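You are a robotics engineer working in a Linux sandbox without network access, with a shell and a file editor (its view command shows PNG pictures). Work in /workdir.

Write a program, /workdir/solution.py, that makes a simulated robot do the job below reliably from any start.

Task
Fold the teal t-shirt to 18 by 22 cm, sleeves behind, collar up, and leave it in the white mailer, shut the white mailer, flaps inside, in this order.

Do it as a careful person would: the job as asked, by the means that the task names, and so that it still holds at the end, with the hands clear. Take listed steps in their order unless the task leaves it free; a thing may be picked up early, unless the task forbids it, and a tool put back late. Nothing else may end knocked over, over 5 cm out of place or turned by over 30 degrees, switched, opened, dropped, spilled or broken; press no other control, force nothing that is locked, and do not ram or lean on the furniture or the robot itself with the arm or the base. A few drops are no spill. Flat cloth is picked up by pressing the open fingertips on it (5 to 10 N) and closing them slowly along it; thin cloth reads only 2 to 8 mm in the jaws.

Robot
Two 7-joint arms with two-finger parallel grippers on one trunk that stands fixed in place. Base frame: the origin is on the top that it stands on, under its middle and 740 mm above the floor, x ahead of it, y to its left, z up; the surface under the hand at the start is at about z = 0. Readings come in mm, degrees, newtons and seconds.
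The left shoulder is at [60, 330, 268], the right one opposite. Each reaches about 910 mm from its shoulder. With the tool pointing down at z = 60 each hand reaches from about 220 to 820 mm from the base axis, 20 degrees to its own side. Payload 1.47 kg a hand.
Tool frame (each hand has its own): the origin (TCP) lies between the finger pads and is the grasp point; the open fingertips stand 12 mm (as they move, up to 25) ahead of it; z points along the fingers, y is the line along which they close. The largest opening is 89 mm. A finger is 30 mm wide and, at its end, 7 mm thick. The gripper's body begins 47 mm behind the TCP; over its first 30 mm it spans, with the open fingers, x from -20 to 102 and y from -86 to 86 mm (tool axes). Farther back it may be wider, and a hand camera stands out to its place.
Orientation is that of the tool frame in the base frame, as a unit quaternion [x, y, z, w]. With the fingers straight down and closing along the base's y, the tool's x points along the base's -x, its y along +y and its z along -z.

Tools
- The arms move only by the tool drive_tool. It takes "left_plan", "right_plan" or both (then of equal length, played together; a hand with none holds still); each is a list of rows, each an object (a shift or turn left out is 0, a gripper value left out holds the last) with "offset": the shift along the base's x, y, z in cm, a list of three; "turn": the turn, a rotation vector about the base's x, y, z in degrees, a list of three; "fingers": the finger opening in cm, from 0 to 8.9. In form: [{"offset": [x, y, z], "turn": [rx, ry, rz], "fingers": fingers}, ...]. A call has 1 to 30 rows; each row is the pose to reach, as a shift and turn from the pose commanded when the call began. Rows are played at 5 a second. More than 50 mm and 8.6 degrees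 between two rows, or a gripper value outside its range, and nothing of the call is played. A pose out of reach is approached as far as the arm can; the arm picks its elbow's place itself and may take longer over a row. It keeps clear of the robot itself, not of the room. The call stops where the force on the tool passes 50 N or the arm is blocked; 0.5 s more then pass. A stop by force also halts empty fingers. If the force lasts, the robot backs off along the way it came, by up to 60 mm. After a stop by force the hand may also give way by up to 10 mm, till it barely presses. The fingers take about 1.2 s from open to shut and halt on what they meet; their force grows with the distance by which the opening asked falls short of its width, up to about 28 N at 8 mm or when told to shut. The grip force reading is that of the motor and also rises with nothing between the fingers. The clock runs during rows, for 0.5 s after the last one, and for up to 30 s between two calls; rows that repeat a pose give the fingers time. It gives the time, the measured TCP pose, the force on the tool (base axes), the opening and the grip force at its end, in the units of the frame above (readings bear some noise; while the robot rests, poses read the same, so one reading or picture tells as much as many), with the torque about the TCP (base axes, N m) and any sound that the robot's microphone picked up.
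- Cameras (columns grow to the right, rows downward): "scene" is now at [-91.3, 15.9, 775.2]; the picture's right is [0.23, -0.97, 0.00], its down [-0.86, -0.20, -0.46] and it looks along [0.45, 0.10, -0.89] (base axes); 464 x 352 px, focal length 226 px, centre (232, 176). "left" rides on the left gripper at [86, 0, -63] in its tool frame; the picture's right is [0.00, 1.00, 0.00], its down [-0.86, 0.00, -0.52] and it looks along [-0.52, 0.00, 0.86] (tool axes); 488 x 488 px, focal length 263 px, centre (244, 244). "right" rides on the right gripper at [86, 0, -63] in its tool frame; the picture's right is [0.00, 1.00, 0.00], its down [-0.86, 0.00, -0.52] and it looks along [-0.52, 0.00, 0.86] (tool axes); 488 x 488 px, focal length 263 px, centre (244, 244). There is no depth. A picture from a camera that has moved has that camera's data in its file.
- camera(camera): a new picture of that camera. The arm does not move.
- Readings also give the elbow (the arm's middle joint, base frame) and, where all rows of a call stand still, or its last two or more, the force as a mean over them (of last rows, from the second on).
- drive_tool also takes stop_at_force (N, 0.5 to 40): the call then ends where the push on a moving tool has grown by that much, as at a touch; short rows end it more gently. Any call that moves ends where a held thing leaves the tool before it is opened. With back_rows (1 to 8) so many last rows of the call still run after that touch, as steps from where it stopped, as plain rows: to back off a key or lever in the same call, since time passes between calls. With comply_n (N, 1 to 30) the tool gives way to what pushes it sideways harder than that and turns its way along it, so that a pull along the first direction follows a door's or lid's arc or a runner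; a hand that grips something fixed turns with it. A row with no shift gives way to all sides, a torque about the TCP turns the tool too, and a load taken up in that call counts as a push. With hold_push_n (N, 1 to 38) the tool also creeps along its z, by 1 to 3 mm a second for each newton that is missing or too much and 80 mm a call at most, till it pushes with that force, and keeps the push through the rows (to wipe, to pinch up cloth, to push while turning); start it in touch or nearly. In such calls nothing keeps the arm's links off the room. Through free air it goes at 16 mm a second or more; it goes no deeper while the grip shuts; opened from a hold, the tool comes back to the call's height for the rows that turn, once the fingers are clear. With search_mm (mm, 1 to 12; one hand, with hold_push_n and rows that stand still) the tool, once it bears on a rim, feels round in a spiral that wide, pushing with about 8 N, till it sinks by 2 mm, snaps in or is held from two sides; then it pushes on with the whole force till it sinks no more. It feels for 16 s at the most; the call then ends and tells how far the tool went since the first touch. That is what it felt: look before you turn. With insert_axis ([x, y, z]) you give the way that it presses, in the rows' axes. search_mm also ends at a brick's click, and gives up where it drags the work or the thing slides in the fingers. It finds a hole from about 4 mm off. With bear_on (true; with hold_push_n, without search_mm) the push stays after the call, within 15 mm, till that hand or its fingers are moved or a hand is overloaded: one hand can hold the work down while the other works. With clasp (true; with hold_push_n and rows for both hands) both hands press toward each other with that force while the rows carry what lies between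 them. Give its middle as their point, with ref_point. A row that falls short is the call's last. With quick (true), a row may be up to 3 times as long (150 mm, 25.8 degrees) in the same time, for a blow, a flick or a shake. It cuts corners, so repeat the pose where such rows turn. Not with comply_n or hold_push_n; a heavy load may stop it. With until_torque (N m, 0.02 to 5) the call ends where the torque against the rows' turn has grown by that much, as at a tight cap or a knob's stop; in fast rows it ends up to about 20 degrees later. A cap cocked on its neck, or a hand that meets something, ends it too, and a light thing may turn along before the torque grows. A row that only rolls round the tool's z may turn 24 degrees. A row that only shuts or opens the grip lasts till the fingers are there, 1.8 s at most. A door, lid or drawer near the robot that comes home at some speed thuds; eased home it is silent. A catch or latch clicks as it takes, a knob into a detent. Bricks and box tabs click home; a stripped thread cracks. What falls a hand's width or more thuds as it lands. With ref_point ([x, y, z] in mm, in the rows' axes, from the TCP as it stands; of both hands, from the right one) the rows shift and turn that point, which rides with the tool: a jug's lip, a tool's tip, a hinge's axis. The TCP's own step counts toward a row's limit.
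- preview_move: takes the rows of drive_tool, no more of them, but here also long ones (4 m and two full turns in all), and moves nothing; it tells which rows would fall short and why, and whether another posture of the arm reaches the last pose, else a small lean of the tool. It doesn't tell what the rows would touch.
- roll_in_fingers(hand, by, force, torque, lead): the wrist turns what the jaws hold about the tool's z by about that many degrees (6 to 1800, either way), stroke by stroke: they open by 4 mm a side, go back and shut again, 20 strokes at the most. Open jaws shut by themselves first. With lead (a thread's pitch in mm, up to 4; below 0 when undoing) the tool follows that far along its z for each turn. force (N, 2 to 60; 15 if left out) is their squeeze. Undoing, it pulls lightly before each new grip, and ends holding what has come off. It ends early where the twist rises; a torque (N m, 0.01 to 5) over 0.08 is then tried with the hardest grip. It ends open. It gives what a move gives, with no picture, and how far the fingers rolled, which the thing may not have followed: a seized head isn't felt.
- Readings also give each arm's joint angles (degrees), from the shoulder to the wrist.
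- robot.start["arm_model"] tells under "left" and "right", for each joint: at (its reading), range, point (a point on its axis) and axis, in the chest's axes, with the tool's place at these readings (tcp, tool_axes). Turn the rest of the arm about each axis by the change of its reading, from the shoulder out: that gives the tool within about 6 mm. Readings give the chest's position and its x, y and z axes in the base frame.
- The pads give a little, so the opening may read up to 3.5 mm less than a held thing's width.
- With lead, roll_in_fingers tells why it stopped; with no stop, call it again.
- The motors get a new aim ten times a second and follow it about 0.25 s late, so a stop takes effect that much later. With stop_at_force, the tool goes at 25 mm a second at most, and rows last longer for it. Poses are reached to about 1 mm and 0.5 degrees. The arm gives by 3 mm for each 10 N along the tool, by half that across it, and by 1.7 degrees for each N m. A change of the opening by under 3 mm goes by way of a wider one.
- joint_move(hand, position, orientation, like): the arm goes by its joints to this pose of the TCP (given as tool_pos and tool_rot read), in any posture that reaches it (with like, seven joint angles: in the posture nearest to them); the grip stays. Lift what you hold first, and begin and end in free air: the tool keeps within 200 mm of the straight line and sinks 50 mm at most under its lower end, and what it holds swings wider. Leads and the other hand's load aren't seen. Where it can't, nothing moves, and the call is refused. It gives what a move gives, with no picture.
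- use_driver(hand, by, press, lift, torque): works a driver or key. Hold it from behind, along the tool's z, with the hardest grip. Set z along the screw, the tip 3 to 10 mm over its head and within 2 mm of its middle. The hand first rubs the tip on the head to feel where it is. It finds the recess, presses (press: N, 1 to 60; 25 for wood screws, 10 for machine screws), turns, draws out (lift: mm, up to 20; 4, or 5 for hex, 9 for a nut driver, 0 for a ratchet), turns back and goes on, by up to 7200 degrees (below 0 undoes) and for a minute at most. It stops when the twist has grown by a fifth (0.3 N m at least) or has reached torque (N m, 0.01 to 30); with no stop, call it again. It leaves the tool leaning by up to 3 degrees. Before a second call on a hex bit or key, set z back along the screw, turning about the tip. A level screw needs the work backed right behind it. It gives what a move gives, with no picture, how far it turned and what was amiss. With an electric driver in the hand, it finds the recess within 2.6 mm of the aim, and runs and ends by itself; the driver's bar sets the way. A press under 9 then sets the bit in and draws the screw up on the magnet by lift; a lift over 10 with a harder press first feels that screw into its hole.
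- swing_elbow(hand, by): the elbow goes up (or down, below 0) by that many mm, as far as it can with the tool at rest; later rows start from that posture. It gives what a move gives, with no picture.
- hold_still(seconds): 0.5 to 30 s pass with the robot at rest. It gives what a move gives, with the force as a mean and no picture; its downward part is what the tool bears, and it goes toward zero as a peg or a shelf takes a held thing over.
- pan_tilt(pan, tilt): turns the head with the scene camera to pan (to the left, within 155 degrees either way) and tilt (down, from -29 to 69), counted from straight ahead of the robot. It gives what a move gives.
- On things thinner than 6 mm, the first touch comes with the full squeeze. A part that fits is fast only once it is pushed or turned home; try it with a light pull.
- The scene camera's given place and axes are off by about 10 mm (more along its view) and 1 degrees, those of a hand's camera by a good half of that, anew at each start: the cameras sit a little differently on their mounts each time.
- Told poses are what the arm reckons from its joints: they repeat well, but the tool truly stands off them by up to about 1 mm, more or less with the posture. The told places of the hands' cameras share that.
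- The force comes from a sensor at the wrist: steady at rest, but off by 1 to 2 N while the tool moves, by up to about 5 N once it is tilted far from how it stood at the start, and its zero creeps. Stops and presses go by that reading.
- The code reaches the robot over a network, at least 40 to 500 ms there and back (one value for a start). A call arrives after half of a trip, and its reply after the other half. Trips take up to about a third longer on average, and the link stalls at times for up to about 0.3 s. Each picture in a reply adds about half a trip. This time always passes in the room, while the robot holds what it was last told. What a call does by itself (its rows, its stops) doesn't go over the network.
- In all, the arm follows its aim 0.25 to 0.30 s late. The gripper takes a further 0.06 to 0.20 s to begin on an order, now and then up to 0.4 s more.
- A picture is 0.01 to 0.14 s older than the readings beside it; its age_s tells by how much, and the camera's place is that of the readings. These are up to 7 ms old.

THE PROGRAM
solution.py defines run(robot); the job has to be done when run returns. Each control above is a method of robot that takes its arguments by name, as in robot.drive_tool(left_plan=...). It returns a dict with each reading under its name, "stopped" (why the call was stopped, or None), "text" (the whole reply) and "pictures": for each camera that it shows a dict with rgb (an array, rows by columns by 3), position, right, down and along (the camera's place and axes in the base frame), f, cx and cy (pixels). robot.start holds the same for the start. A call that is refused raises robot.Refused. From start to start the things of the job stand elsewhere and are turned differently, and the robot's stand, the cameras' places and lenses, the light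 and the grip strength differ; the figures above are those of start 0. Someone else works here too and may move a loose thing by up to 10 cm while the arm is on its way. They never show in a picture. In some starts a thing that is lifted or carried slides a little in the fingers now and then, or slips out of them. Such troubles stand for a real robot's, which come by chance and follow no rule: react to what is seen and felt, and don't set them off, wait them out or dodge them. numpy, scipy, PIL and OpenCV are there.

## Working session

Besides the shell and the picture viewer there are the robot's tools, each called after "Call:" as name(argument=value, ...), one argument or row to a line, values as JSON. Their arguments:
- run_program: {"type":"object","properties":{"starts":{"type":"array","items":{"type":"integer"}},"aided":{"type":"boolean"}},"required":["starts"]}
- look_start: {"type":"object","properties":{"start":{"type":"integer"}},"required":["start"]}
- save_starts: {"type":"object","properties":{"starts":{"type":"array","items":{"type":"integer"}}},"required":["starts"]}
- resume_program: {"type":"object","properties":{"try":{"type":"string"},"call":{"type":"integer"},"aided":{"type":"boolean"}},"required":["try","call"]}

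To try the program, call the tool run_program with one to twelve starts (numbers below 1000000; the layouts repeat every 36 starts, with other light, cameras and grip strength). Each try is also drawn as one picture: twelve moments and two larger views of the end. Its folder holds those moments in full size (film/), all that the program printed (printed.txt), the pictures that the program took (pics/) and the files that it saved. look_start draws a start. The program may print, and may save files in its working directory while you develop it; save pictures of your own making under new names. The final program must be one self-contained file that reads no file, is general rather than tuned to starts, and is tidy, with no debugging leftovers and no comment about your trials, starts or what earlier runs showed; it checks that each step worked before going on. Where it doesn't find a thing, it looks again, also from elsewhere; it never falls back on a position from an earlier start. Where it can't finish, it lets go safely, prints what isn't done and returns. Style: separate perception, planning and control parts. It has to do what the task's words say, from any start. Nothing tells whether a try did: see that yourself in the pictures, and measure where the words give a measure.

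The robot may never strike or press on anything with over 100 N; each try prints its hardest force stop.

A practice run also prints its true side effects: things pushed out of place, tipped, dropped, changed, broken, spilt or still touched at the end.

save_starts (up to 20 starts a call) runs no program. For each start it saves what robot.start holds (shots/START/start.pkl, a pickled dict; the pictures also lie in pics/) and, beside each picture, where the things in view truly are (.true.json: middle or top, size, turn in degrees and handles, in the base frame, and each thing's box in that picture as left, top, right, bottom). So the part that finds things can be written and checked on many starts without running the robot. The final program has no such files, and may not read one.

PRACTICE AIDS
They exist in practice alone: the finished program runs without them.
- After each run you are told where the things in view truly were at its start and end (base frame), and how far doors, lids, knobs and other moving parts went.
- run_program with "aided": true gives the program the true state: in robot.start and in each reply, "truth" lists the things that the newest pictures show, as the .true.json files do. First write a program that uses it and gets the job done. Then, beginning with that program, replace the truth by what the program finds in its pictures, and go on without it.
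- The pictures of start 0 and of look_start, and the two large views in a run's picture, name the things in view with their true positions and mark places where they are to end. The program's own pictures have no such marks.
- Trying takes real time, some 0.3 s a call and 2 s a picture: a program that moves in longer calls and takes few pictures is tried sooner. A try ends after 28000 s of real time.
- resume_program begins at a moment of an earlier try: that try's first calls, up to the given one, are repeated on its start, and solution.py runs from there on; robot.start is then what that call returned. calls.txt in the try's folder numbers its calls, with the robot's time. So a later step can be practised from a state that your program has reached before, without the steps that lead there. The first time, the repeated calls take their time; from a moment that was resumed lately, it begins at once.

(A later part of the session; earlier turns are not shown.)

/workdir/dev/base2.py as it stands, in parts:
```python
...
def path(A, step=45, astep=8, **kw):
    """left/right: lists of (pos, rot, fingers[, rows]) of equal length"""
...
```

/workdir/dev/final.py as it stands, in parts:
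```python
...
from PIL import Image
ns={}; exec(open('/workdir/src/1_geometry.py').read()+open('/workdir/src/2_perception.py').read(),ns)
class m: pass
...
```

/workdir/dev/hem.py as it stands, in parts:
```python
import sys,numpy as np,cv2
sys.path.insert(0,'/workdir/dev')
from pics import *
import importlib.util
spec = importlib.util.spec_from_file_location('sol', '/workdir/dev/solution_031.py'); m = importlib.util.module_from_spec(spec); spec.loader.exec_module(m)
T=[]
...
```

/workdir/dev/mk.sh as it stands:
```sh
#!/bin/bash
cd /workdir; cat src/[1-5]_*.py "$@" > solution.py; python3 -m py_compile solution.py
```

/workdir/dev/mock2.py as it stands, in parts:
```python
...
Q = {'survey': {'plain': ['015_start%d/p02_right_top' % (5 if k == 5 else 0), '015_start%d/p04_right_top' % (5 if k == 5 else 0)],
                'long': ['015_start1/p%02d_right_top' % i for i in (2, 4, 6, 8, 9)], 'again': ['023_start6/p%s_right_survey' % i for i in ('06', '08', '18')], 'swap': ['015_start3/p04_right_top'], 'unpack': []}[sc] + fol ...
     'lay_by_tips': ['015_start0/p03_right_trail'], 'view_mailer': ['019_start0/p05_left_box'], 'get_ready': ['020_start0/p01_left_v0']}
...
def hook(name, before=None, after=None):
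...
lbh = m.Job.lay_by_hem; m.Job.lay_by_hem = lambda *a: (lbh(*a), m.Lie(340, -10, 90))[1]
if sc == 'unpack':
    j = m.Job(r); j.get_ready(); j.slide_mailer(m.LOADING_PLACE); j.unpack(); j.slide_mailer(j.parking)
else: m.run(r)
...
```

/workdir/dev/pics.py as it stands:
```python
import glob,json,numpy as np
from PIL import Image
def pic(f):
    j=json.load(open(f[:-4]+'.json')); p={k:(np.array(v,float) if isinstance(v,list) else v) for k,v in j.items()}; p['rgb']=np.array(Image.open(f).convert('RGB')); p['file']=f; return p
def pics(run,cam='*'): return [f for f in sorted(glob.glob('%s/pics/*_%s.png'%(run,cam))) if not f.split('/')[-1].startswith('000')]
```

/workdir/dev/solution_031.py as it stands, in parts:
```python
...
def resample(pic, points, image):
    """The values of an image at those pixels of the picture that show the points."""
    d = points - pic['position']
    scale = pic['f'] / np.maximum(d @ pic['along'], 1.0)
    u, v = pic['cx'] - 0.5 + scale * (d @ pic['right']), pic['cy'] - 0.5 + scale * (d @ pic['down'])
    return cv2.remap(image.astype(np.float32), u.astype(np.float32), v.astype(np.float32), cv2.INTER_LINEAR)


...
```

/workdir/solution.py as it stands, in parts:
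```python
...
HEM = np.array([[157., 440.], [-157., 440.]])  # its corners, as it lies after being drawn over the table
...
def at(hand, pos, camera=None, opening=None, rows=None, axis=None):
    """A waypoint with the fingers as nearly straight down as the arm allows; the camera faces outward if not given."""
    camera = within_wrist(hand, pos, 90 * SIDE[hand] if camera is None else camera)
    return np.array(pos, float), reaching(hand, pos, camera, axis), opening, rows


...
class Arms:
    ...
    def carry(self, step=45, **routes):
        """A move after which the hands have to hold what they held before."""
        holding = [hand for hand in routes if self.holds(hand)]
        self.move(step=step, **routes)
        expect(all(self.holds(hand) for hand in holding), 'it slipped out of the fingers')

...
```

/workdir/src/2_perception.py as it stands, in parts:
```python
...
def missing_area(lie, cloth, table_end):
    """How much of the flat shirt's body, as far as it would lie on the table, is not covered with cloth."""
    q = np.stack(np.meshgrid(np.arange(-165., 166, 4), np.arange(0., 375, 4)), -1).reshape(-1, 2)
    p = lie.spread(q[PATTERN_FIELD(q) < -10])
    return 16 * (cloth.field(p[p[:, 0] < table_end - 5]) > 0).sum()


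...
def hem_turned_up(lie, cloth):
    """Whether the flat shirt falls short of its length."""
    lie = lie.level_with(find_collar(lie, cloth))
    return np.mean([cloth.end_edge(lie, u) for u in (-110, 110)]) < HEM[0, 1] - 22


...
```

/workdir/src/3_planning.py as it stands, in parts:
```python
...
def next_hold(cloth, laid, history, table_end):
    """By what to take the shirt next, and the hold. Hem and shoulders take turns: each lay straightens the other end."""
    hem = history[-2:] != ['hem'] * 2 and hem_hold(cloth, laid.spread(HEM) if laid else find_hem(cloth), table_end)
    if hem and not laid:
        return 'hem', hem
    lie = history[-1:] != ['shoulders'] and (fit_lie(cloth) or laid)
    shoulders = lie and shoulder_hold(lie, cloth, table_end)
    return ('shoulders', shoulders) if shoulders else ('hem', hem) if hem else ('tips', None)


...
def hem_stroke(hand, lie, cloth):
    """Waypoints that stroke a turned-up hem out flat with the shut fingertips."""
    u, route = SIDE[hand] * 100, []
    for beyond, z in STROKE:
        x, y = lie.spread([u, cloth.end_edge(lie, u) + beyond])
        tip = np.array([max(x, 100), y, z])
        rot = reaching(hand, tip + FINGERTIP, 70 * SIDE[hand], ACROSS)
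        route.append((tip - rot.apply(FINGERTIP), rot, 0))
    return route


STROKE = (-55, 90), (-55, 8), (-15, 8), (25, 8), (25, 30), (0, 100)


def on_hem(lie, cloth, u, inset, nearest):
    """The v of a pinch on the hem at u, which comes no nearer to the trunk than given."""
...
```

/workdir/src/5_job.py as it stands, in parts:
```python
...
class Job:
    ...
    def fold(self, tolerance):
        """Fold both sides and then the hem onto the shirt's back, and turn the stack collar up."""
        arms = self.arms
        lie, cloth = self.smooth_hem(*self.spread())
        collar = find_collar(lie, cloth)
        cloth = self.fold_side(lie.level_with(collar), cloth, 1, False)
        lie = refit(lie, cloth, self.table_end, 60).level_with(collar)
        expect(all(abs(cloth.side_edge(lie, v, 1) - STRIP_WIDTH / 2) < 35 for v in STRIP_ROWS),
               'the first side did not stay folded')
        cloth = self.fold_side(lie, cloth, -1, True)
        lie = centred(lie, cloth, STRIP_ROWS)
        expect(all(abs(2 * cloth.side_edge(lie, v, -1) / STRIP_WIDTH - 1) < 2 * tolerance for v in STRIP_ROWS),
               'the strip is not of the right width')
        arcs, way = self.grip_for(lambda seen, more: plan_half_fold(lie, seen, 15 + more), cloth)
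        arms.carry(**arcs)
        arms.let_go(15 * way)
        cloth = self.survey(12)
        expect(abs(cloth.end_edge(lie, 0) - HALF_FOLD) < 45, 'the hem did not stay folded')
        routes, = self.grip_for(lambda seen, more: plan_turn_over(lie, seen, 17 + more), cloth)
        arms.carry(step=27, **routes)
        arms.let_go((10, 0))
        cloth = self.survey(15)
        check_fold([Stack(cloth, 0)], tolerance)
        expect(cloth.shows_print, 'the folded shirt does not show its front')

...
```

Call:
resume_program(
  try="030_start17",
  call=43,
)

```text
start 17: the program ran to its end; ended at 116 s after 6 calls; force stops 0; side effects: none; picture: runs/033_start17/film.png
truly, at the start (base frame, mm): white mailer inside top [316.0, 380.0, 3.0], turned 90.0 degrees; teal t-shirt middle [178.0, -54.0, 26.0], its own corners (two of the hem, then the upper outer ends) [[160.0, -46.0, 1.0], [194.0, -105.0, 1.0], [216.0, -141.0, 5.0], [112.0, 19.0, 1.0]], the middle of its top edge [178.0, -169.0, 1.0], 24% lying open; white mailer middle [320.0, 380.0, 2.0], turned 90.0 degrees; white mailer tuck flap middle [206.0, 380.0, 310.0], turned to 0.0 degrees (shut 90.0, open 0.0); white mailer right wall top middle [320.0, 520.0, 60.0], turned to 89.6 degrees (shut 90.0, open 0.0); white mailer lid middle [206.0, 380.0, 172.0], turned to -0.0 degrees (shut 90.0, open 0.0); white mailer right inner wall middle [320.0, 516.0, 31.0], turned to 89.7 degrees (shut 90.0, open 0.0); white mailer right outer wall middle [320.0, 523.0, 31.0], turned to 89.5 degrees (shut 90.0, open 0.0); white mailer front wall middle [434.0, 380.0, 30.0], turned to 90.0 degrees (shut 90.0, open 0.0); white mailer back wall middle [206.0, 380.0, 31.0], turned to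 90.0 degrees (shut 90.0, open 0.0); pencil tin middle [345.0, 710.0, 8.0], turned 86.0 degrees; white mailer left lid wing middle [206.0, 226.0, 180.0], turned to -0.0 degrees (shut 90.0, open 0.0); white mailer left wall top middle [320.0, 240.0, 60.0], turned to 89.6 degrees (shut 90.0, open 0.0); cable box middle [265.0, 710.0, 9.0], turned 90.0 degrees; white mailer left outer wall middle [320.0, 236.0, 31.0], turned to 89.5 degrees (shut 90.0, open 0.0); white mailer left inner wall middle [320.0, 244.0, 31.0], turned to 89.7 degrees (shut 90.0, open 0.0)
truly, at the end (base frame, mm): white mailer inside top [361.0, 452.0, 3.0], turned 85.0 degrees; teal t-shirt middle [328.0, -16.0, 3.0], its own corners (two of the hem, then the upper outer ends) [[102.0, -170.0, 19.0], [112.0, 133.0, 22.0], [461.0, 148.0, 21.0], [454.0, -185.0, 6.0]], the middle of its top edge [516.0, -22.0, -20.0], 90% lying open; white mailer middle [365.0, 452.0, 2.0], turned 85.0 degrees; white mailer left lid wing middle [238.0, 308.0, 180.0], turned to -0.0 degrees (shut 90.0, open 0.0); white mailer tuck flap middle [249.0, 461.0, 310.0], turned to -0.0 degrees (shut 90.0, open 0.0); white mailer left wall top middle [353.0, 312.0, 60.0], turned to 89.6 degrees (shut 90.0, open 0.0); white mailer left outer wall middle [353.0, 309.0, 31.0], turned to 89.5 degrees (shut 90.0, open 0.0); white mailer left inner wall middle [353.0, 316.0, 31.0], turned to 89.7 degrees (shut 90.0, open 0.0); white mailer lid middle [250.0, 461.0, 172.0], turned to -0.4 degrees (shut 90.0, open 0.0); white mailer front wall middle [478.0, 442.0, 30.0], turned to 89.9 degrees (shut 90.0, open 0.0); white mailer back wall middle [251.0, 461.0, 31.0], turned to 90.0 degrees (shut 90.0, open 0.0); white mailer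 right lid wing middle [263.0, 615.0, 180.0], turned to -0.0 degrees (shut 90.0, open 0.0); white mailer right wall top middle [376.0, 591.0, 60.0], turned to 89.6 degrees (shut 90.0, open 0.0); white mailer right inner wall middle [376.0, 588.0, 31.0], turned to 89.7 degrees (shut 90.0, open 0.0)
truly, parts that move: white mailer tuck flap turns from 90 (shut) to 0 (open) degrees: 0 at the start, 0 to 0 on the way, -0 at the end; white mailer right wall top turns from 90 (shut) to 0 (open) degrees: 89.6 at the start, 89.6 to 89.6 on the way, 89.6 at the end; white mailer lid turns from 90 (shut) to 0 (open) degrees: -0 at the start, -0.4 to -0 on the way, -0.4 at the end; white mailer right inner wall turns from 90 (shut) to 0 (open) degrees: 89.7 at the start, 89.7 to 89.7 on the way, 89.7 at the end; white mailer right outer wall turns from 90 (shut) to 0 (open) degrees: 89.5 at the start, 89.5 to 89.5 on the way, 89.5 at the end; white mailer front wall turns from 90 (shut) to 0 (open) degrees: 90 at the start, 89.9 to 90 on the way, 89.9 at the end; white mailer back wall turns from 90 (shut) to 0 (open) degrees: 90 at the start, 90 to 90 on the way, 90 at the end; white mailer left lid wing turns from 90 (shut) to 0 (open) degrees: -0 at the start, -0 to -0 on the way, -0 at the end
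[410, 404, 408] hem x [131.  -7.] 88.28814118670026
[437, 434, 427] hem x [102. -11.] 89.52611538704718
```

```bash
cd /workdir && ls runs/033_start17/pics/*.png && cat > dev/hem2.py <<'EOF'
import sys,numpy as np,cv2
sys.path.insert(0,'/workdir/dev')
from pics import *
import importlib.util
spec = importlib.util.spec_from_file_location('sol', '/workdir/dev/solution_031.py'); m = importlib.util.module_from_spec(spec); spec.loader.exec_module(m)
T=[]
for r in sys.argv[3:]:
  for f in pics('runs/'+r,'right'):
    p=pic(f)
    x,y=np.meshgrid(np.arange(540,60,-1.1),np.arange(270,-290,-1.1),indexing='ij')
    im=m.resample(p,np.dstack([x,y,0*x+4]),p['rgb']); im=np.clip(255*(im/190)**.8,0,255).astype(np.uint8)
    cv2.putText(im,r+' '+f[-13:-10],(3,14),0,.5,(255,0,0),1); T.append(im)
c=int(sys.argv[2])
while len(T)%c: T.append(0*T[0])
Image.fromarray(np.vstack([np.hstack(T[i:i+c]) for i in range(0,len(T),c)])).save(sys.argv[1])
EOF
python3 dev/hem2.py pics/m.png 2 033_start17
```

```text
runs/033_start17/pics/060_right.png
runs/033_start17/pics/062_right.png
runs/033_start17/pics/067_right.png
```

View /workdir/pics/m.png

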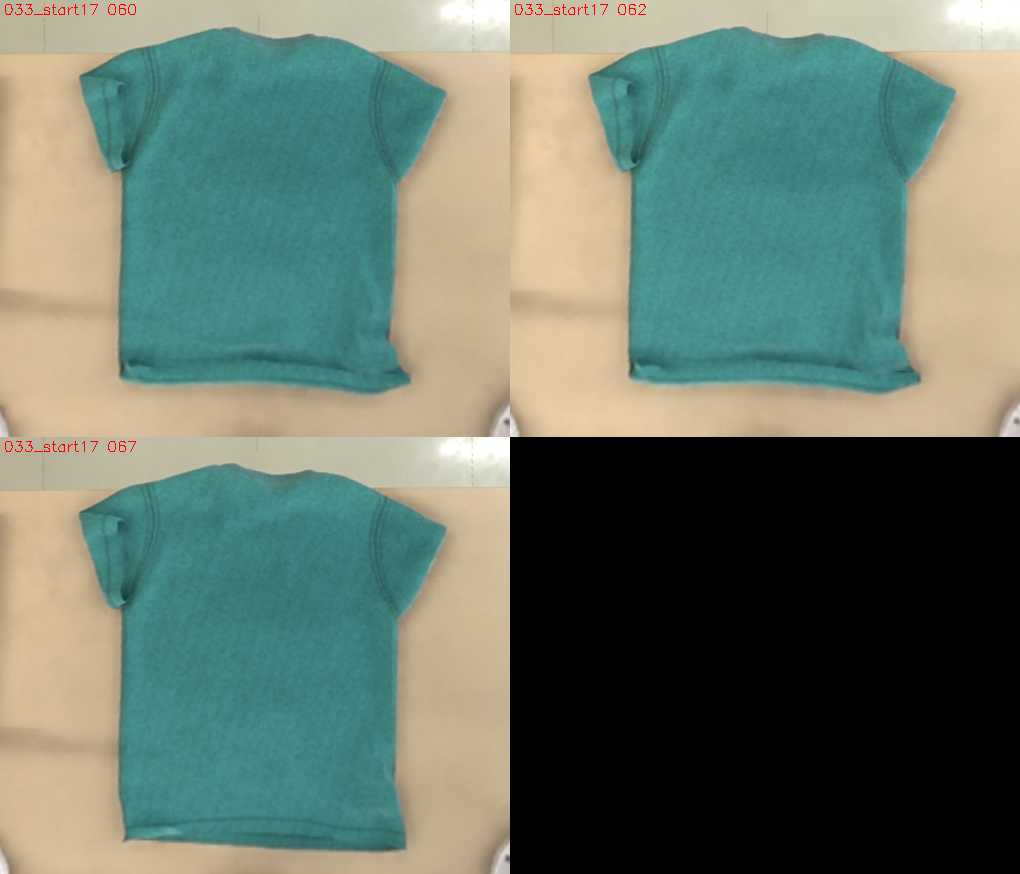

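```bash
cd /workdir && python3 - <<'EOF'
def sub(f,a,b):
    s=open(f).read(); assert s.count(a)==1,(f,a,s.count(a)); open(f,'w').write(s.replace(a,b))
sub('src/3_planning.py','''STROKE = (-55, 90), (-55, 8), (-15, 8), (25, 8), (25, 30), (0, 100)


''','')
sub('src/3_planning.py','for beyond, z in STROKE:','for beyond, z in (-55, 90), (-55, 8), (-15, 8), (25, 8), (25, 30), (0, 100):')
sub('src/2_perception.py','< HEM[0, 1] - 22','< HEM[0, 1] - 18')
sub('src/3_planning.py','''    hem = history[-2:] != ['hem'] * 2 and''','''    if laid and missing_area(laid, cloth, table_end) > 12000:
        laid = None
    hem = history[-2:] != ['hem'] * 2 and''')
sub('src/5_job.py','STRIP_WIDTH / 2) < 35 for v','STRIP_WIDTH / 2) < 350 * tolerance for v')
EOF
dev/mk.sh; awk 'length>124{print FILENAME": "FNR": "length}' solution.py; tail -16 solution.py
cat > /tmp/lw.py <<'EOF'
s=open('/workdir/dev/mock2.py').read()
s=s.replace("if sc == 'unpack':\n    j","""m.hem_turned_up=lambda *a: True
Q['survey'][2:2]=[Q['survey'][2]]*2
hook('smooth_hem')
if sc == 'unpack':\n    j""")
exec(s)
EOF
python3 /tmp/lw.py 0 433 plain 2>&1 | cut -c1-130 | sed -n '/smooth_hem/,/fold_side/p;$p'; python3 dev/mock2.py 0 433 long | tail -2; python3 dev/replay.py solution.py runs/031_start112;  python3 dev/replay.py solution.py runs/031_start7001
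```

```text
solution.py: 1385: 127
        arms.move(left=[at('left', mailer.point(150, 50, 290), mailer.turn + 15, WIDE)])
        self.press_home(mailer)
        self.to_do = []


def run(robot):
    job = Job(robot)
    try:
        job.get_ready()
        job.fold_and_pack()
        job.shut()
        print('The shirt lies in the shut mailer, folded to %.0f by %.0f mm.' % (*job.size,))
    except (Setback, robot.Refused) as trouble:
        print('Not done: %s (%s).' % (', '.join(job.to_do), trouble))
    with suppress(Setback, robot.Refused):
        job.arms.back_off()
-- smooth_hem t90
-- fold_side t111
time 310
Not done: fold the shirt, lay it in the mailer, shut the mailer (the shirt could not be taken out of the mailer).
time 228
== runs/031_start112
024 tips; 046 hem; 061 [OK miss 0/800 a87 hem [101   1]]; 061 dv -2; 061 dv -2; 077 strip 164 160 158 158 end 447; 084 half end 239 w 160; CHECK [167. 218.]; CHECK [166. 217.]; 
== runs/031_start7001
024 tips; 046 hem; 059 [no miss 2448/800 a91 hem [113 -18]]; 059 shoulders; 070 hem; 082 [OK miss 0/1300 a90 hem [102 -22]]; 082 dv -8; 082 dv -8; 098 strip 170 164 160 158 end 453; 106 half end 238 w 164; CHECK [178. 208.]; CHECK [184. 215.]; 
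```

```bash
cd /workdir && echo new; python3 dev/mock2.py 0 433 long | grep -E "^--|Folding|Not done|The shirt" | tr '\n' '|'; echo; cp solution.py /tmp/new.py; cp dev/solution_031.py solution.py; echo old; python3 dev/mock2.py 0 433 long | grep -E "^--|Folding|Not done|The shirt" | tr '\n' '|'; cp /tmp/new.py solution.py; echo; sed -n 1385p solution.py
```

```text
new
-- grip_and_slide t10|-- lay_by_tips t26|-- lay_by_hem t69|-- lay_by_hem t90|-- lay_by_hem t128|-- fold_side t169|Folding anew, as the shirt does not lie as it should|-- unpack t169|Not done: fold the shirt, lay it in the mailer, shut the mailer (the shirt could not be taken out of the mailer).|
old
-- grip_and_slide t10|-- lay_by_tips t26|-- lay_by_hem t69|-- lay_by_hem t90|-- lay_by_hem t128|-- fold_side t147|-- fold_side t160|-- pack t216|-- grip_and_slide t219|-- take_lid t268|-- bend_flat t287|-- bend_flat t307|-- lower_lid t319|-- press_home t345|The shirt lies in the shut mailer, folded to 0 by 0 mm.|
                arms.carry(right=[at('right', pos, -45) for pos in ([p[0] + 20, p[1], 200], [400, 60, 430], [370, -120, 400])])
```

```bash
cd /workdir && python3 - <<'EOF'
def sub(f,a,b):
    s=open(f).read(); assert s.count(a)==1,(f,a,s.count(a)); open(f,'w').write(s.replace(a,b))
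sub('src/5_job.py','''                arms.carry(right=[at('right', pos, -45) for pos in ([p[0] + 20, p[1], 200], [400, 60, 430], [370, -120, 400])])
''','''                way = [p[0] + 20, p[1], 200], [400, 60, 430], [370, -120, 400]
                arms.carry(right=[at('right', pos, -45) for pos in way])
''')
EOF
dev/mk.sh && cp solution.py dev/solution_034.py && python3 dev/mock2.py 0 433 unpack | tail -2 && python3 dev/mock2.py 0 433 plain | tail -2 && grep -c "^def run" solution.py && grep -nE "open\(|pickle|imwrite|truth" solution.py
```

```text
-- grip_and_slide t37
time 47
Not done: fold the shirt, lay it in the mailer, shut the mailer (the shirt could not be taken out of the mailer).
time 164
1
```

Call:
run_program(
  starts=[144,145,146,147,148,151,5050,60606,271828,999983],
)

```text
start 144: the program ran to its end; ended at 365 s after 134 calls; force stops 0; side effects: none; picture: runs/034_start144/film.png
truly, at the start (base frame, mm): white mailer inside top [284.0, 312.0, 3.0], turned 81.0 degrees; teal t-shirt middle [178.0, -54.0, 26.0], its own corners (two of the hem, then the upper outer ends) [[160.0, -46.0, 1.0], [194.0, -105.0, 1.0], [216.0, -141.0, 5.0], [112.0, 19.0, 1.0]], the middle of its top edge [178.0, -169.0, 1.0], 24% lying open; white mailer middle [288.0, 311.0, 2.0], turned 81.0 degrees; white mailer right lid wing middle [201.0, 482.0, 180.0], turned to -0.0 degrees (shut 90.0, open 0.0); white mailer right wall top middle [311.0, 449.0, 60.0], turned to 89.6 degrees (shut 90.0, open 0.0); white mailer tuck flap middle [176.0, 330.0, 310.0], turned to 0.0 degrees (shut 90.0, open 0.0); white mailer right outer wall middle [312.0, 453.0, 31.0], turned to 89.5 degrees (shut 90.0, open 0.0); white mailer right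 inner wall middle [310.0, 445.0, 31.0], turned to 89.7 degrees (shut 90.0, open 0.0); white mailer lid middle [176.0, 330.0, 172.0], turned to -0.0 degrees (shut 90.0, open 0.0); white mailer front wall middle [401.0, 292.0, 30.0], turned to 90.0 degrees (shut 90.0, open 0.0); pencil tin middle [345.0, 710.0, 8.0], turned 86.0 degrees; cable box middle [265.0, 710.0, 9.0], turned 90.0 degrees; white mailer left wall top middle [265.0, 173.0, 60.0], turned to 89.6 degrees (shut 90.0, open 0.0); white mailer left lid wing middle [150.0, 178.0, 180.0], turned to -0.0 degrees (shut 90.0, open 0.0); white mailer back wall middle [176.0, 330.0, 31.0], turned to 90.0 degrees (shut 90.0, open 0.0); white mailer left outer wall middle [265.0, 169.0, 31.0], turned to 89.5 degrees (shut 90.0, open 0.0)
truly, at the end (base frame, mm): white mailer left wall top middle [358.0, 198.0, 60.0], turned to 90.3 degrees (shut 90.0, open 0.0); white mailer left outer wall middle [358.0, 194.0, 31.0], turned to 89.6 degrees (shut 90.0, open 0.0); white mailer left lid wing middle [365.0, 205.0, 34.0], turned to 88.3 degrees (shut 90.0, open 0.0); white mailer left inner wall middle [358.0, 201.0, 31.0], turned to 89.5 degrees (shut 90.0, open 0.0); white mailer lid middle [355.0, 338.0, 57.0], turned to 90.4 degrees (shut 90.0, open 0.0); white mailer tuck flap middle [460.0, 340.0, 29.0], turned to 103.3 degrees (shut 90.0, open 0.0); white mailer front wall middle [469.0, 340.0, 30.0], turned to 89.4 degrees (shut 90.0, open 0.0); white mailer back wall middle [242.0, 336.0, 31.0], turned to 91.1 degrees (shut 90.0, open 0.0); white mailer right wall top middle [352.0, 478.0, 60.0], turned to 89.6 degrees (shut 90.0, open 0.0); white mailer right lid wing middle [359.0, 470.0, 34.0], turned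 to 90.5 degrees (shut 90.0, open 0.0); white mailer right inner wall middle [352.0, 474.0, 31.0], turned to 89.7 degrees (shut 90.0, open 0.0); white mailer right outer wall middle [352.0, 481.0, 31.0], turned to 89.5 degrees (shut 90.0, open 0.0)
truly, parts that move: white mailer right lid wing turns from 90 (shut) to 0 (open) degrees: -0 at the start, -0.2 to 172 on the way, 90.5 at the end; white mailer right wall top turns from 90 (shut) to 0 (open) degrees: 89.6 at the start, 89.6 to 89.6 on the way, 89.6 at the end; white mailer tuck flap turns from 90 (shut) to 0 (open) degrees: 0 at the start, 0 to 172 on the way, 103.3 at the end; white mailer right outer wall turns from 90 (shut) to 0 (open) degrees: 89.5 at the start, 89.5 to 89.5 on the way, 89.5 at the end; white mailer right inner wall turns from 90 (shut) to 0 (open) degrees: 89.7 at the start, 89.7 to 89.7 on the way, 89.7 at the end; white mailer lid turns from 90 (shut) to 0 (open) degrees: -0 at the start, -0.7 to 90.4 on the way, 90.4 at the end; white mailer front wall turns from 90 (shut) to 0 (open) degrees: 90 at the start, 89.4 to 90 on the way, 89.4 at the end; white mailer left wall top turns from 90 (shut) to 0 (open) degrees: 89.6 at the start, 89.6 to 90.3 on the way, 90.3 at the end
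The shirt lies in the shut mailer, folded to 181 by 214 mm.

start 145: the program ran to its end; ended at 867 s after 306 calls; force stops 0; side effects: none; picture: runs/034_start145/film.png
truly, at the start (base frame, mm): white mailer inside top [305.0, 398.0, 3.0], turned 86.0 degrees; teal t-shirt middle [178.0, -54.0, 26.0], its own corners (two of the hem, then the upper outer ends) [[160.0, -46.0, 1.0], [194.0, -105.0, 1.0], [216.0, -141.0, 5.0], [112.0, 19.0, 1.0]], the middle of its top edge [178.0, -169.0, 1.0], 24% lying open; white mailer middle [309.0, 398.0, 2.0], turned 86.0 degrees; white mailer right wall top middle [318.0, 538.0, 60.0], turned to 89.6 degrees (shut 90.0, open 0.0); white mailer tuck flap middle [195.0, 406.0, 310.0], turned to 0.0 degrees (shut 90.0, open 0.0); white mailer front wall middle [423.0, 390.0, 30.0], turned to 90.0 degrees (shut 90.0, open 0.0); white mailer lid middle [195.0, 406.0, 172.0], turned to -0.0 degrees (shut 90.0, open 0.0); white mailer right inner wall middle [318.0, 534.0, 31.0], turned to 89.7 degrees (shut 90.0, open 0.0); white mailer right outer wall middle [319.0, 541.0, 31.0], turned to 89.5 degrees (shut 90.0, open 0.0); white mailer left lid wing middle [185.0, 252.0, 180.0], turned to -0.0 degrees (shut 90.0, open 0.0); white mailer left wall top middle [300.0, 258.0, 60.0], turned to 89.6 degrees (shut 90.0, open 0.0); white mailer left front ear middle [361.0, 254.0, 29.0], turned to 89.8 degrees (shut 90.0, open 0.0); white mailer left outer wall middle [299.0, 255.0, 31.0], turned to 89.5 degrees (shut 90.0, open 0.0); white mailer left inner wall middle [300.0, 262.0, 31.0], turned to 89.7 degrees (shut 90.0, open 0.0); white mailer back wall middle [195.0, 406.0, 31.0], turned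 to 90.0 degrees (shut 90.0, open 0.0); pencil tin middle [345.0, 710.0, 8.0], turned 86.0 degrees
truly, at the end (base frame, mm): white mailer left wall top middle [361.0, 189.0, 60.0], turned to 89.9 degrees (shut 90.0, open 0.0); white mailer left outer wall middle [361.0, 185.0, 31.0], turned to 89.5 degrees (shut 90.0, open 0.0); white mailer left lid wing middle [367.0, 197.0, 34.0], turned to 88.8 degrees (shut 90.0, open 0.0); white mailer left inner wall middle [361.0, 193.0, 31.0], turned to 89.6 degrees (shut 90.0, open 0.0); white mailer lid middle [358.0, 329.0, 57.0], turned to 90.4 degrees (shut 90.0, open 0.0); white mailer tuck flap middle [463.0, 331.0, 29.0], turned to 103.3 degrees (shut 90.0, open 0.0); white mailer front wall middle [472.0, 331.0, 30.0], turned to 89.4 degrees (shut 90.0, open 0.0); white mailer back wall middle [245.0, 327.0, 31.0], turned to 91.1 degrees (shut 90.0, open 0.0); white mailer right wall top middle [356.0, 469.0, 60.0], turned to 89.6 degrees (shut 90.0, open 0.0); white mailer right lid wing middle [363.0, 461.0, 34.0], turned to 89.3 degrees (shut 90.0, open 0.0); white mailer right inner wall middle [356.0, 465.0, 31.0], turned to 89.7 degrees (shut 90.0, open 0.0); white mailer right outer wall middle [355.0, 472.0, 31.0], turned to 89.5 degrees (shut 90.0, open 0.0)
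truly, parts that move: white mailer right wall top turns from 90 (shut) to 0 (open) degrees: 89.6 at the start, 89.6 to 89.6 on the way, 89.6 at the end; white mailer tuck flap turns from 90 (shut) to 0 (open) degrees: 0 at the start, 0 to 172 on the way, 103.3 at the end; white mailer front wall turns from 90 (shut) to 0 (open) degrees: 90 at the start, 89.4 to 90 on the way, 89.4 at the end; white mailer lid turns from 90 (shut) to 0 (open) degrees: -0 at the start, -0.7 to 90.4 on the way, 90.4 at the end; white mailer right inner wall turns from 90 (shut) to 0 (open) degrees: 89.7 at the start, 89.7 to 89.7 on the way, 89.7 at the end; white mailer right outer wall turns from 90 (shut) to 0 (open) degrees: 89.5 at the start, 89.5 to 89.5 on the way, 89.5 at the end; white mailer left lid wing turns from 90 (shut) to 0 (open) degrees: -0 at the start, -1.1 to 99.2 on the way, 88.8 at the end; white mailer left wall top turns from 90 (shut) to 0 (open) degrees: 89.6 at the start, 89.6 to 89.9 on the way, 89.9 at the end
Folding anew, as the shirt measures 204 by 222 mm
The shirt lies in the shut mailer, folded to 178 by 215 mm.

start 146: the program ran to its end; ended at 462 s after 172 calls; force stops 0; side effects: none; picture: runs/034_start146/film.png
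truly, at the start (base frame, mm): white mailer inside top [352.0, 318.0, 3.0], turned 85.0 degrees; teal t-shirt middle [178.0, -54.0, 26.0], its own corners (two of the hem, then the upper outer ends) [[160.0, -46.0, 1.0], [194.0, -105.0, 1.0], [216.0, -141.0, 5.0], [112.0, 19.0, 1.0]], the middle of its top edge [178.0, -169.0, 1.0], 24% lying open; white mailer middle [356.0, 318.0, 2.0], turned 85.0 degrees; white mailer tuck flap middle [242.0, 329.0, 310.0], turned to 0.0 degrees (shut 90.0, open 0.0); white mailer right lid wing middle [257.0, 482.0, 180.0], turned to -0.0 degrees (shut 90.0, open 0.0); white mailer lid middle [242.0, 329.0, 172.0], turned to -0.0 degrees (shut 90.0, open 0.0); white mailer right wall top middle [369.0, 458.0, 60.0], turned to 89.6 degrees (shut 90.0, open 0.0); white mailer right inner wall middle [369.0, 454.0, 31.0], turned to 89.7 degrees (shut 90.0, open 0.0); white mailer right outer wall middle [369.0, 461.0, 31.0], turned to 89.5 degrees (shut 90.0, open 0.0); white mailer left lid wing middle [228.0, 175.0, 180.0], turned to -0.0 degrees (shut 90.0, open 0.0); white mailer back wall middle [242.0, 329.0, 31.0], turned to 90.0 degrees (shut 90.0, open 0.0); white mailer front wall middle [470.0, 307.0, 30.0], turned to 90.0 degrees (shut 90.0, open 0.0); white mailer left wall top middle [343.0, 178.0, 60.0], turned to 89.6 degrees (shut 90.0, open 0.0); white mailer left inner wall middle [343.0, 182.0, 31.0], turned to 89.7 degrees (shut 90.0, open 0.0); white mailer left outer wall middle [343.0, 175.0, 31.0], turned to 89.5 degrees (shut 90.0, open 0.0); white mailer left back ear middle [282.0, 184.0, 29.0], turned to 89.8 degrees (shut 90.0, open 0.0)
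truly, at the end (base frame, mm): white mailer left wall top middle [360.0, 200.0, 60.0], turned to 90.2 degrees (shut 90.0, open 0.0); white mailer left outer wall middle [360.0, 196.0, 31.0], turned to 89.6 degrees (shut 90.0, open 0.0); white mailer left lid wing middle [367.0, 208.0, 34.0], turned to 88.4 degrees (shut 90.0, open 0.0); white mailer left inner wall middle [360.0, 203.0, 31.0], turned to 89.7 degrees (shut 90.0, open 0.0); white mailer lid middle [356.0, 340.0, 57.0], turned to 90.4 degrees (shut 90.0, open 0.0); white mailer tuck flap middle [462.0, 343.0, 29.0], turned to 103.3 degrees (shut 90.0, open 0.0); white mailer front wall middle [471.0, 343.0, 30.0], turned to 89.4 degrees (shut 90.0, open 0.0); white mailer back wall middle [243.0, 337.0, 31.0], turned to 91.1 degrees (shut 90.0, open 0.0); white mailer right wall top middle [353.0, 480.0, 60.0], turned to 89.6 degrees (shut 90.0, open 0.0); white mailer right lid wing middle [360.0, 472.0, 34.0], turned to 90.1 degrees (shut 90.0, open 0.0); white mailer right inner wall middle [353.0, 476.0, 31.0], turned to 89.7 degrees (shut 90.0, open 0.0); white mailer right outer wall middle [353.0, 483.0, 31.0], turned to 89.5 degrees (shut 90.0, open 0.0)
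truly, parts that move: white mailer tuck flap turns from 90 (shut) to 0 (open) degrees: 0 at the start, 0 to 172 on the way, 103.3 at the end; white mailer right lid wing turns from 90 (shut) to 0 (open) degrees: -0 at the start, -0.3 to 172 on the way, 90.1 at the end; white mailer lid turns from 90 (shut) to 0 (open) degrees: -0 at the start, -0.7 to 90.5 on the way, 90.4 at the end; white mailer right wall top turns from 90 (shut) to 0 (open) degrees: 89.6 at the start, 89.6 to 89.6 on the way, 89.6 at the end; white mailer right inner wall turns from 90 (shut) to 0 (open) degrees: 89.7 at the start, 89.7 to 89.7 on the way, 89.7 at the end; white mailer right outer wall turns from 90 (shut) to 0 (open) degrees: 89.5 at the start, 89.5 to 89.5 on the way, 89.5 at the end; white mailer left lid wing turns from 90 (shut) to 0 (open) degrees: -0 at the start, -0.8 to 93.9 on the way, 88.4 at the end; white mailer back wall turns from 90 (shut) to 0 (open) degrees: 90 at the start, 89.9 to 91.1 on the way, 91.1 at the end
The shirt lies in the shut mailer, folded to 172 by 230 mm.

start 147: the program ran to its end; ended at 457 s after 157 calls; force stops 0; side effects: none; picture: runs/034_start147/film.png
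truly, at the start (base frame, mm): white mailer inside top [361.0, 335.0, 3.0], turned 91.0 degrees; teal t-shirt middle [178.0, -54.0, 26.0], its own corners (two of the hem, then the upper outer ends) [[160.0, -46.0, 1.0], [194.0, -105.0, 1.0], [216.0, -141.0, 5.0], [112.0, 19.0, 1.0]], the middle of its top edge [178.0, -169.0, 1.0], 24% lying open; white mailer middle [365.0, 335.0, 2.0], turned 91.0 degrees; white mailer tuck flap middle [249.0, 334.0, 310.0], turned to -0.0 degrees (shut 90.0, open 0.0); white mailer right wall top middle [364.0, 475.0, 60.0], turned to 89.6 degrees (shut 90.0, open 0.0); white mailer lid middle [250.0, 334.0, 172.0], turned to -0.4 degrees (shut 90.0, open 0.0); white mailer right outer wall middle [364.0, 478.0, 31.0], turned to 89.5 degrees (shut 90.0, open 0.0); white mailer front wall middle [479.0, 336.0, 30.0], turned to 90.0 degrees (shut 90.0, open 0.0); white mailer back wall middle [251.0, 334.0, 31.0], turned to 90.0 degrees (shut 90.0, open 0.0); white mailer left lid wing middle [252.0, 180.0, 180.0], turned to -0.0 degrees (shut 90.0, open 0.0); pencil tin middle [345.0, 710.0, 8.0], turned 86.0 degrees; white mailer left wall top middle [366.0, 195.0, 60.0], turned to 89.6 degrees (shut 90.0, open 0.0); cable box middle [265.0, 710.0, 9.0], turned 90.0 degrees; white mailer left inner wall middle [366.0, 199.0, 31.0], turned to 89.7 degrees (shut 90.0, open 0.0); white mailer left outer wall middle [366.0, 191.0, 31.0], turned to 89.5 degrees (shut 90.0, open 0.0)
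truly, at the end (base frame, mm): white mailer left wall top middle [356.0, 188.0, 60.0], turned to 89.7 degrees (shut 90.0, open 0.0); white mailer left outer wall middle [356.0, 185.0, 31.0], turned to 89.5 degrees (shut 90.0, open 0.0); white mailer left lid wing middle [363.0, 196.0, 34.0], turned to 88.9 degrees (shut 90.0, open 0.0); white mailer left inner wall middle [356.0, 192.0, 31.0], turned to 89.6 degrees (shut 90.0, open 0.0); white mailer lid middle [354.0, 329.0, 57.0], turned to 90.4 degrees (shut 90.0, open 0.0); white mailer tuck flap middle [459.0, 330.0, 29.0], turned to 103.3 degrees (shut 90.0, open 0.0); white mailer front wall middle [468.0, 331.0, 30.0], turned to 89.5 degrees (shut 90.0, open 0.0); white mailer back wall middle [241.0, 327.0, 31.0], turned to 91.1 degrees (shut 90.0, open 0.0); white mailer right wall top middle [352.0, 469.0, 60.0], turned to 89.6 degrees (shut 90.0, open 0.0); white mailer right lid wing middle [359.0, 460.0, 34.0], turned to 91.6 degrees (shut 90.0, open 0.0); white mailer right inner wall middle [352.0, 465.0, 31.0], turned to 89.7 degrees (shut 90.0, open 0.0); white mailer right outer wall middle [351.0, 472.0, 31.0], turned to 89.5 degrees (shut 90.0, open 0.0)
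truly, parts that move: white mailer tuck flap turns from 90 (shut) to 0 (open) degrees: -0 at the start, -0 to 172 on the way, 103.3 at the end; white mailer right wall top turns from 90 (shut) to 0 (open) degrees: 89.6 at the start, 89.6 to 89.6 on the way, 89.6 at the end; white mailer lid turns from 90 (shut) to 0 (open) degrees: -0.4 at the start, -0.8 to 90.4 on the way, 90.4 at the end; white mailer right outer wall turns from 90 (shut) to 0 (open) degrees: 89.5 at the start, 89.5 to 89.5 on the way, 89.5 at the end; white mailer front wall turns from 90 (shut) to 0 (open) degrees: 90 at the start, 89.5 to 90 on the way, 89.5 at the end; white mailer back wall turns from 90 (shut) to 0 (open) degrees: 90 at the start, 89.9 to 91.1 on the way, 91.1 at the end; white mailer left lid wing turns from 90 (shut) to 0 (open) degrees: -0 at the start, -1.1 to 99 on the way, 88.9 at the end; white mailer left wall top turns from 90 (shut) to 0 (open) degrees: 89.6 at the start, 89.6 to 89.7 on the way, 89.7 at the end
The shirt lies in the shut mailer, folded to 183 by 217 mm.

start 148: the program ran to its end; ended at 444 s after 146 calls; force stops 0; side effects: none; picture: runs/034_start148/film.png
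truly, at the start (base frame, mm): white mailer inside top [341.0, 452.0, 3.0], turned 82.0 degrees; teal t-shirt middle [178.0, -54.0, 26.0], its own corners (two of the hem, then the upper outer ends) [[160.0, -46.0, 1.0], [194.0, -105.0, 1.0], [216.0, -141.0, 5.0], [112.0, 19.0, 1.0]], the middle of its top edge [178.0, -169.0, 1.0], 24% lying open; white mailer middle [345.0, 451.0, 2.0], turned 82.0 degrees; white mailer tuck flap middle [232.0, 467.0, 310.0], turned to 0.0 degrees (shut 90.0, open 0.0); white mailer lid middle [232.0, 467.0, 172.0], turned to -0.0 degrees (shut 90.0, open 0.0); white mailer right lid wing middle [254.0, 619.0, 180.0], turned to -0.0 degrees (shut 90.0, open 0.0); white mailer right wall top middle [365.0, 590.0, 60.0], turned to 89.6 degrees (shut 90.0, open 0.0); white mailer front wall middle [458.0, 435.0, 30.0], turned to 90.0 degrees (shut 90.0, open 0.0); white mailer right inner wall middle [364.0, 586.0, 31.0], turned to 89.7 degrees (shut 90.0, open 0.0); white mailer right outer wall middle [365.0, 593.0, 31.0], turned to 89.5 degrees (shut 90.0, open 0.0); white mailer left wall top middle [325.0, 312.0, 60.0], turned to 89.6 degrees (shut 90.0, open 0.0); white mailer left lid wing middle [211.0, 314.0, 180.0], turned to -0.0 degrees (shut 90.0, open 0.0); white mailer left inner wall middle [326.0, 316.0, 31.0], turned to 89.7 degrees (shut 90.0, open 0.0); white mailer left outer wall middle [325.0, 309.0, 31.0], turned to 89.5 degrees (shut 90.0, open 0.0); pencil tin middle [345.0, 710.0, 8.0], turned 86.0 degrees; cable box middle [265.0, 710.0, 9.0], turned 90.0 degrees
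truly, at the end (base frame, mm): white mailer left wall top middle [360.0, 194.0, 60.0], turned to 90.3 degrees (shut 90.0, open 0.0); white mailer left outer wall middle [360.0, 190.0, 31.0], turned to 89.6 degrees (shut 90.0, open 0.0); white mailer left lid wing middle [366.0, 201.0, 34.0], turned to 88.4 degrees (shut 90.0, open 0.0); white mailer left inner wall middle [359.0, 197.0, 31.0], turned to 89.5 degrees (shut 90.0, open 0.0); white mailer lid middle [355.0, 334.0, 57.0], turned to 90.4 degrees (shut 90.0, open 0.0); white mailer tuck flap middle [460.0, 337.0, 29.0], turned to 103.3 degrees (shut 90.0, open 0.0); white mailer front wall middle [469.0, 338.0, 30.0], turned to 89.5 degrees (shut 90.0, open 0.0); white mailer back wall middle [242.0, 330.0, 31.0], turned to 91.1 degrees (shut 90.0, open 0.0); white mailer right wall top middle [350.0, 474.0, 60.0], turned to 89.6 degrees (shut 90.0, open 0.0); white mailer right lid wing middle [358.0, 465.0, 34.0], turned to 91.2 degrees (shut 90.0, open 0.0); white mailer right inner wall middle [350.0, 470.0, 31.0], turned to 89.7 degrees (shut 90.0, open 0.0); white mailer right outer wall middle [350.0, 477.0, 31.0], turned to 89.5 degrees (shut 90.0, open 0.0)
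truly, parts that move: white mailer tuck flap turns from 90 (shut) to 0 (open) degrees: 0 at the start, 0 to 172 on the way, 103.3 at the end; white mailer lid turns from 90 (shut) to 0 (open) degrees: -0 at the start, -0.6 to 90.4 on the way, 90.4 at the end; white mailer right lid wing turns from 90 (shut) to 0 (open) degrees: -0 at the start, -0 to 172 on the way, 91.2 at the end; white mailer right wall top turns from 90 (shut) to 0 (open) degrees: 89.6 at the start, 89.6 to 89.6 on the way, 89.6 at the end; white mailer front wall turns from 90 (shut) to 0 (open) degrees: 90 at the start, 89.5 to 90 on the way, 89.5 at the end; white mailer right inner wall turns from 90 (shut) to 0 (open) degrees: 89.7 at the start, 89.7 to 89.7 on the way, 89.7 at the end; white mailer right outer wall turns from 90 (shut) to 0 (open) degrees: 89.5 at the start, 89.5 to 89.5 on the way, 89.5 at the end; white mailer left wall top turns from 90 (shut) to 0 (open) degrees: 89.6 at the start, 89.6 to 90.3 on the way, 90.3 at the end
The shirt lies in the shut mailer, folded to 178 by 222 mm.

start 151: the program ran to its end; ended at 434 s after 157 calls; force stops 0; side effects: none; picture: runs/034_start151/film.png
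truly, at the start (base frame, mm): white mailer inside top [316.0, 330.0, 3.0], turned 90.0 degrees; teal t-shirt middle [178.0, -104.0, 26.0], its own corners (two of the hem, then the upper outer ends) [[160.0, -96.0, 1.0], [194.0, -155.0, 1.0], [216.0, -191.0, 5.0], [112.0, -31.0, 1.0]], the middle of its top edge [178.0, -219.0, 1.0], 24% lying open; white mailer middle [320.0, 330.0, 2.0], turned 90.0 degrees; white mailer right lid wing middle [206.0, 484.0, 180.0], turned to -0.0 degrees (shut 90.0, open 0.0); white mailer tuck flap middle [206.0, 330.0, 310.0], turned to 0.0 degrees (shut 90.0, open 0.0); white mailer right wall top middle [320.0, 470.0, 60.0], turned to 89.6 degrees (shut 90.0, open 0.0); white mailer lid middle [206.0, 330.0, 172.0], turned to -0.0 degrees (shut 90.0, open 0.0); white mailer right outer wall middle [320.0, 473.0, 31.0], turned to 89.5 degrees (shut 90.0, open 0.0); white mailer left lid wing middle [206.0, 176.0, 180.0], turned to -0.0 degrees (shut 90.0, open 0.0); pencil tin middle [345.0, 660.0, 8.0], turned 86.0 degrees; cable box middle [265.0, 660.0, 9.0], turned 90.0 degrees; white mailer left wall top middle [320.0, 190.0, 60.0], turned to 89.6 degrees (shut 90.0, open 0.0); white mailer front wall middle [434.0, 330.0, 30.0], turned to 90.0 degrees (shut 90.0, open 0.0); white mailer left outer wall middle [320.0, 186.0, 31.0], turned to 89.5 degrees (shut 90.0, open 0.0); white mailer left inner wall middle [320.0, 194.0, 31.0], turned to 89.7 degrees (shut 90.0, open 0.0); card pack middle [180.0, 660.0, 9.0], turned 93.0 degrees
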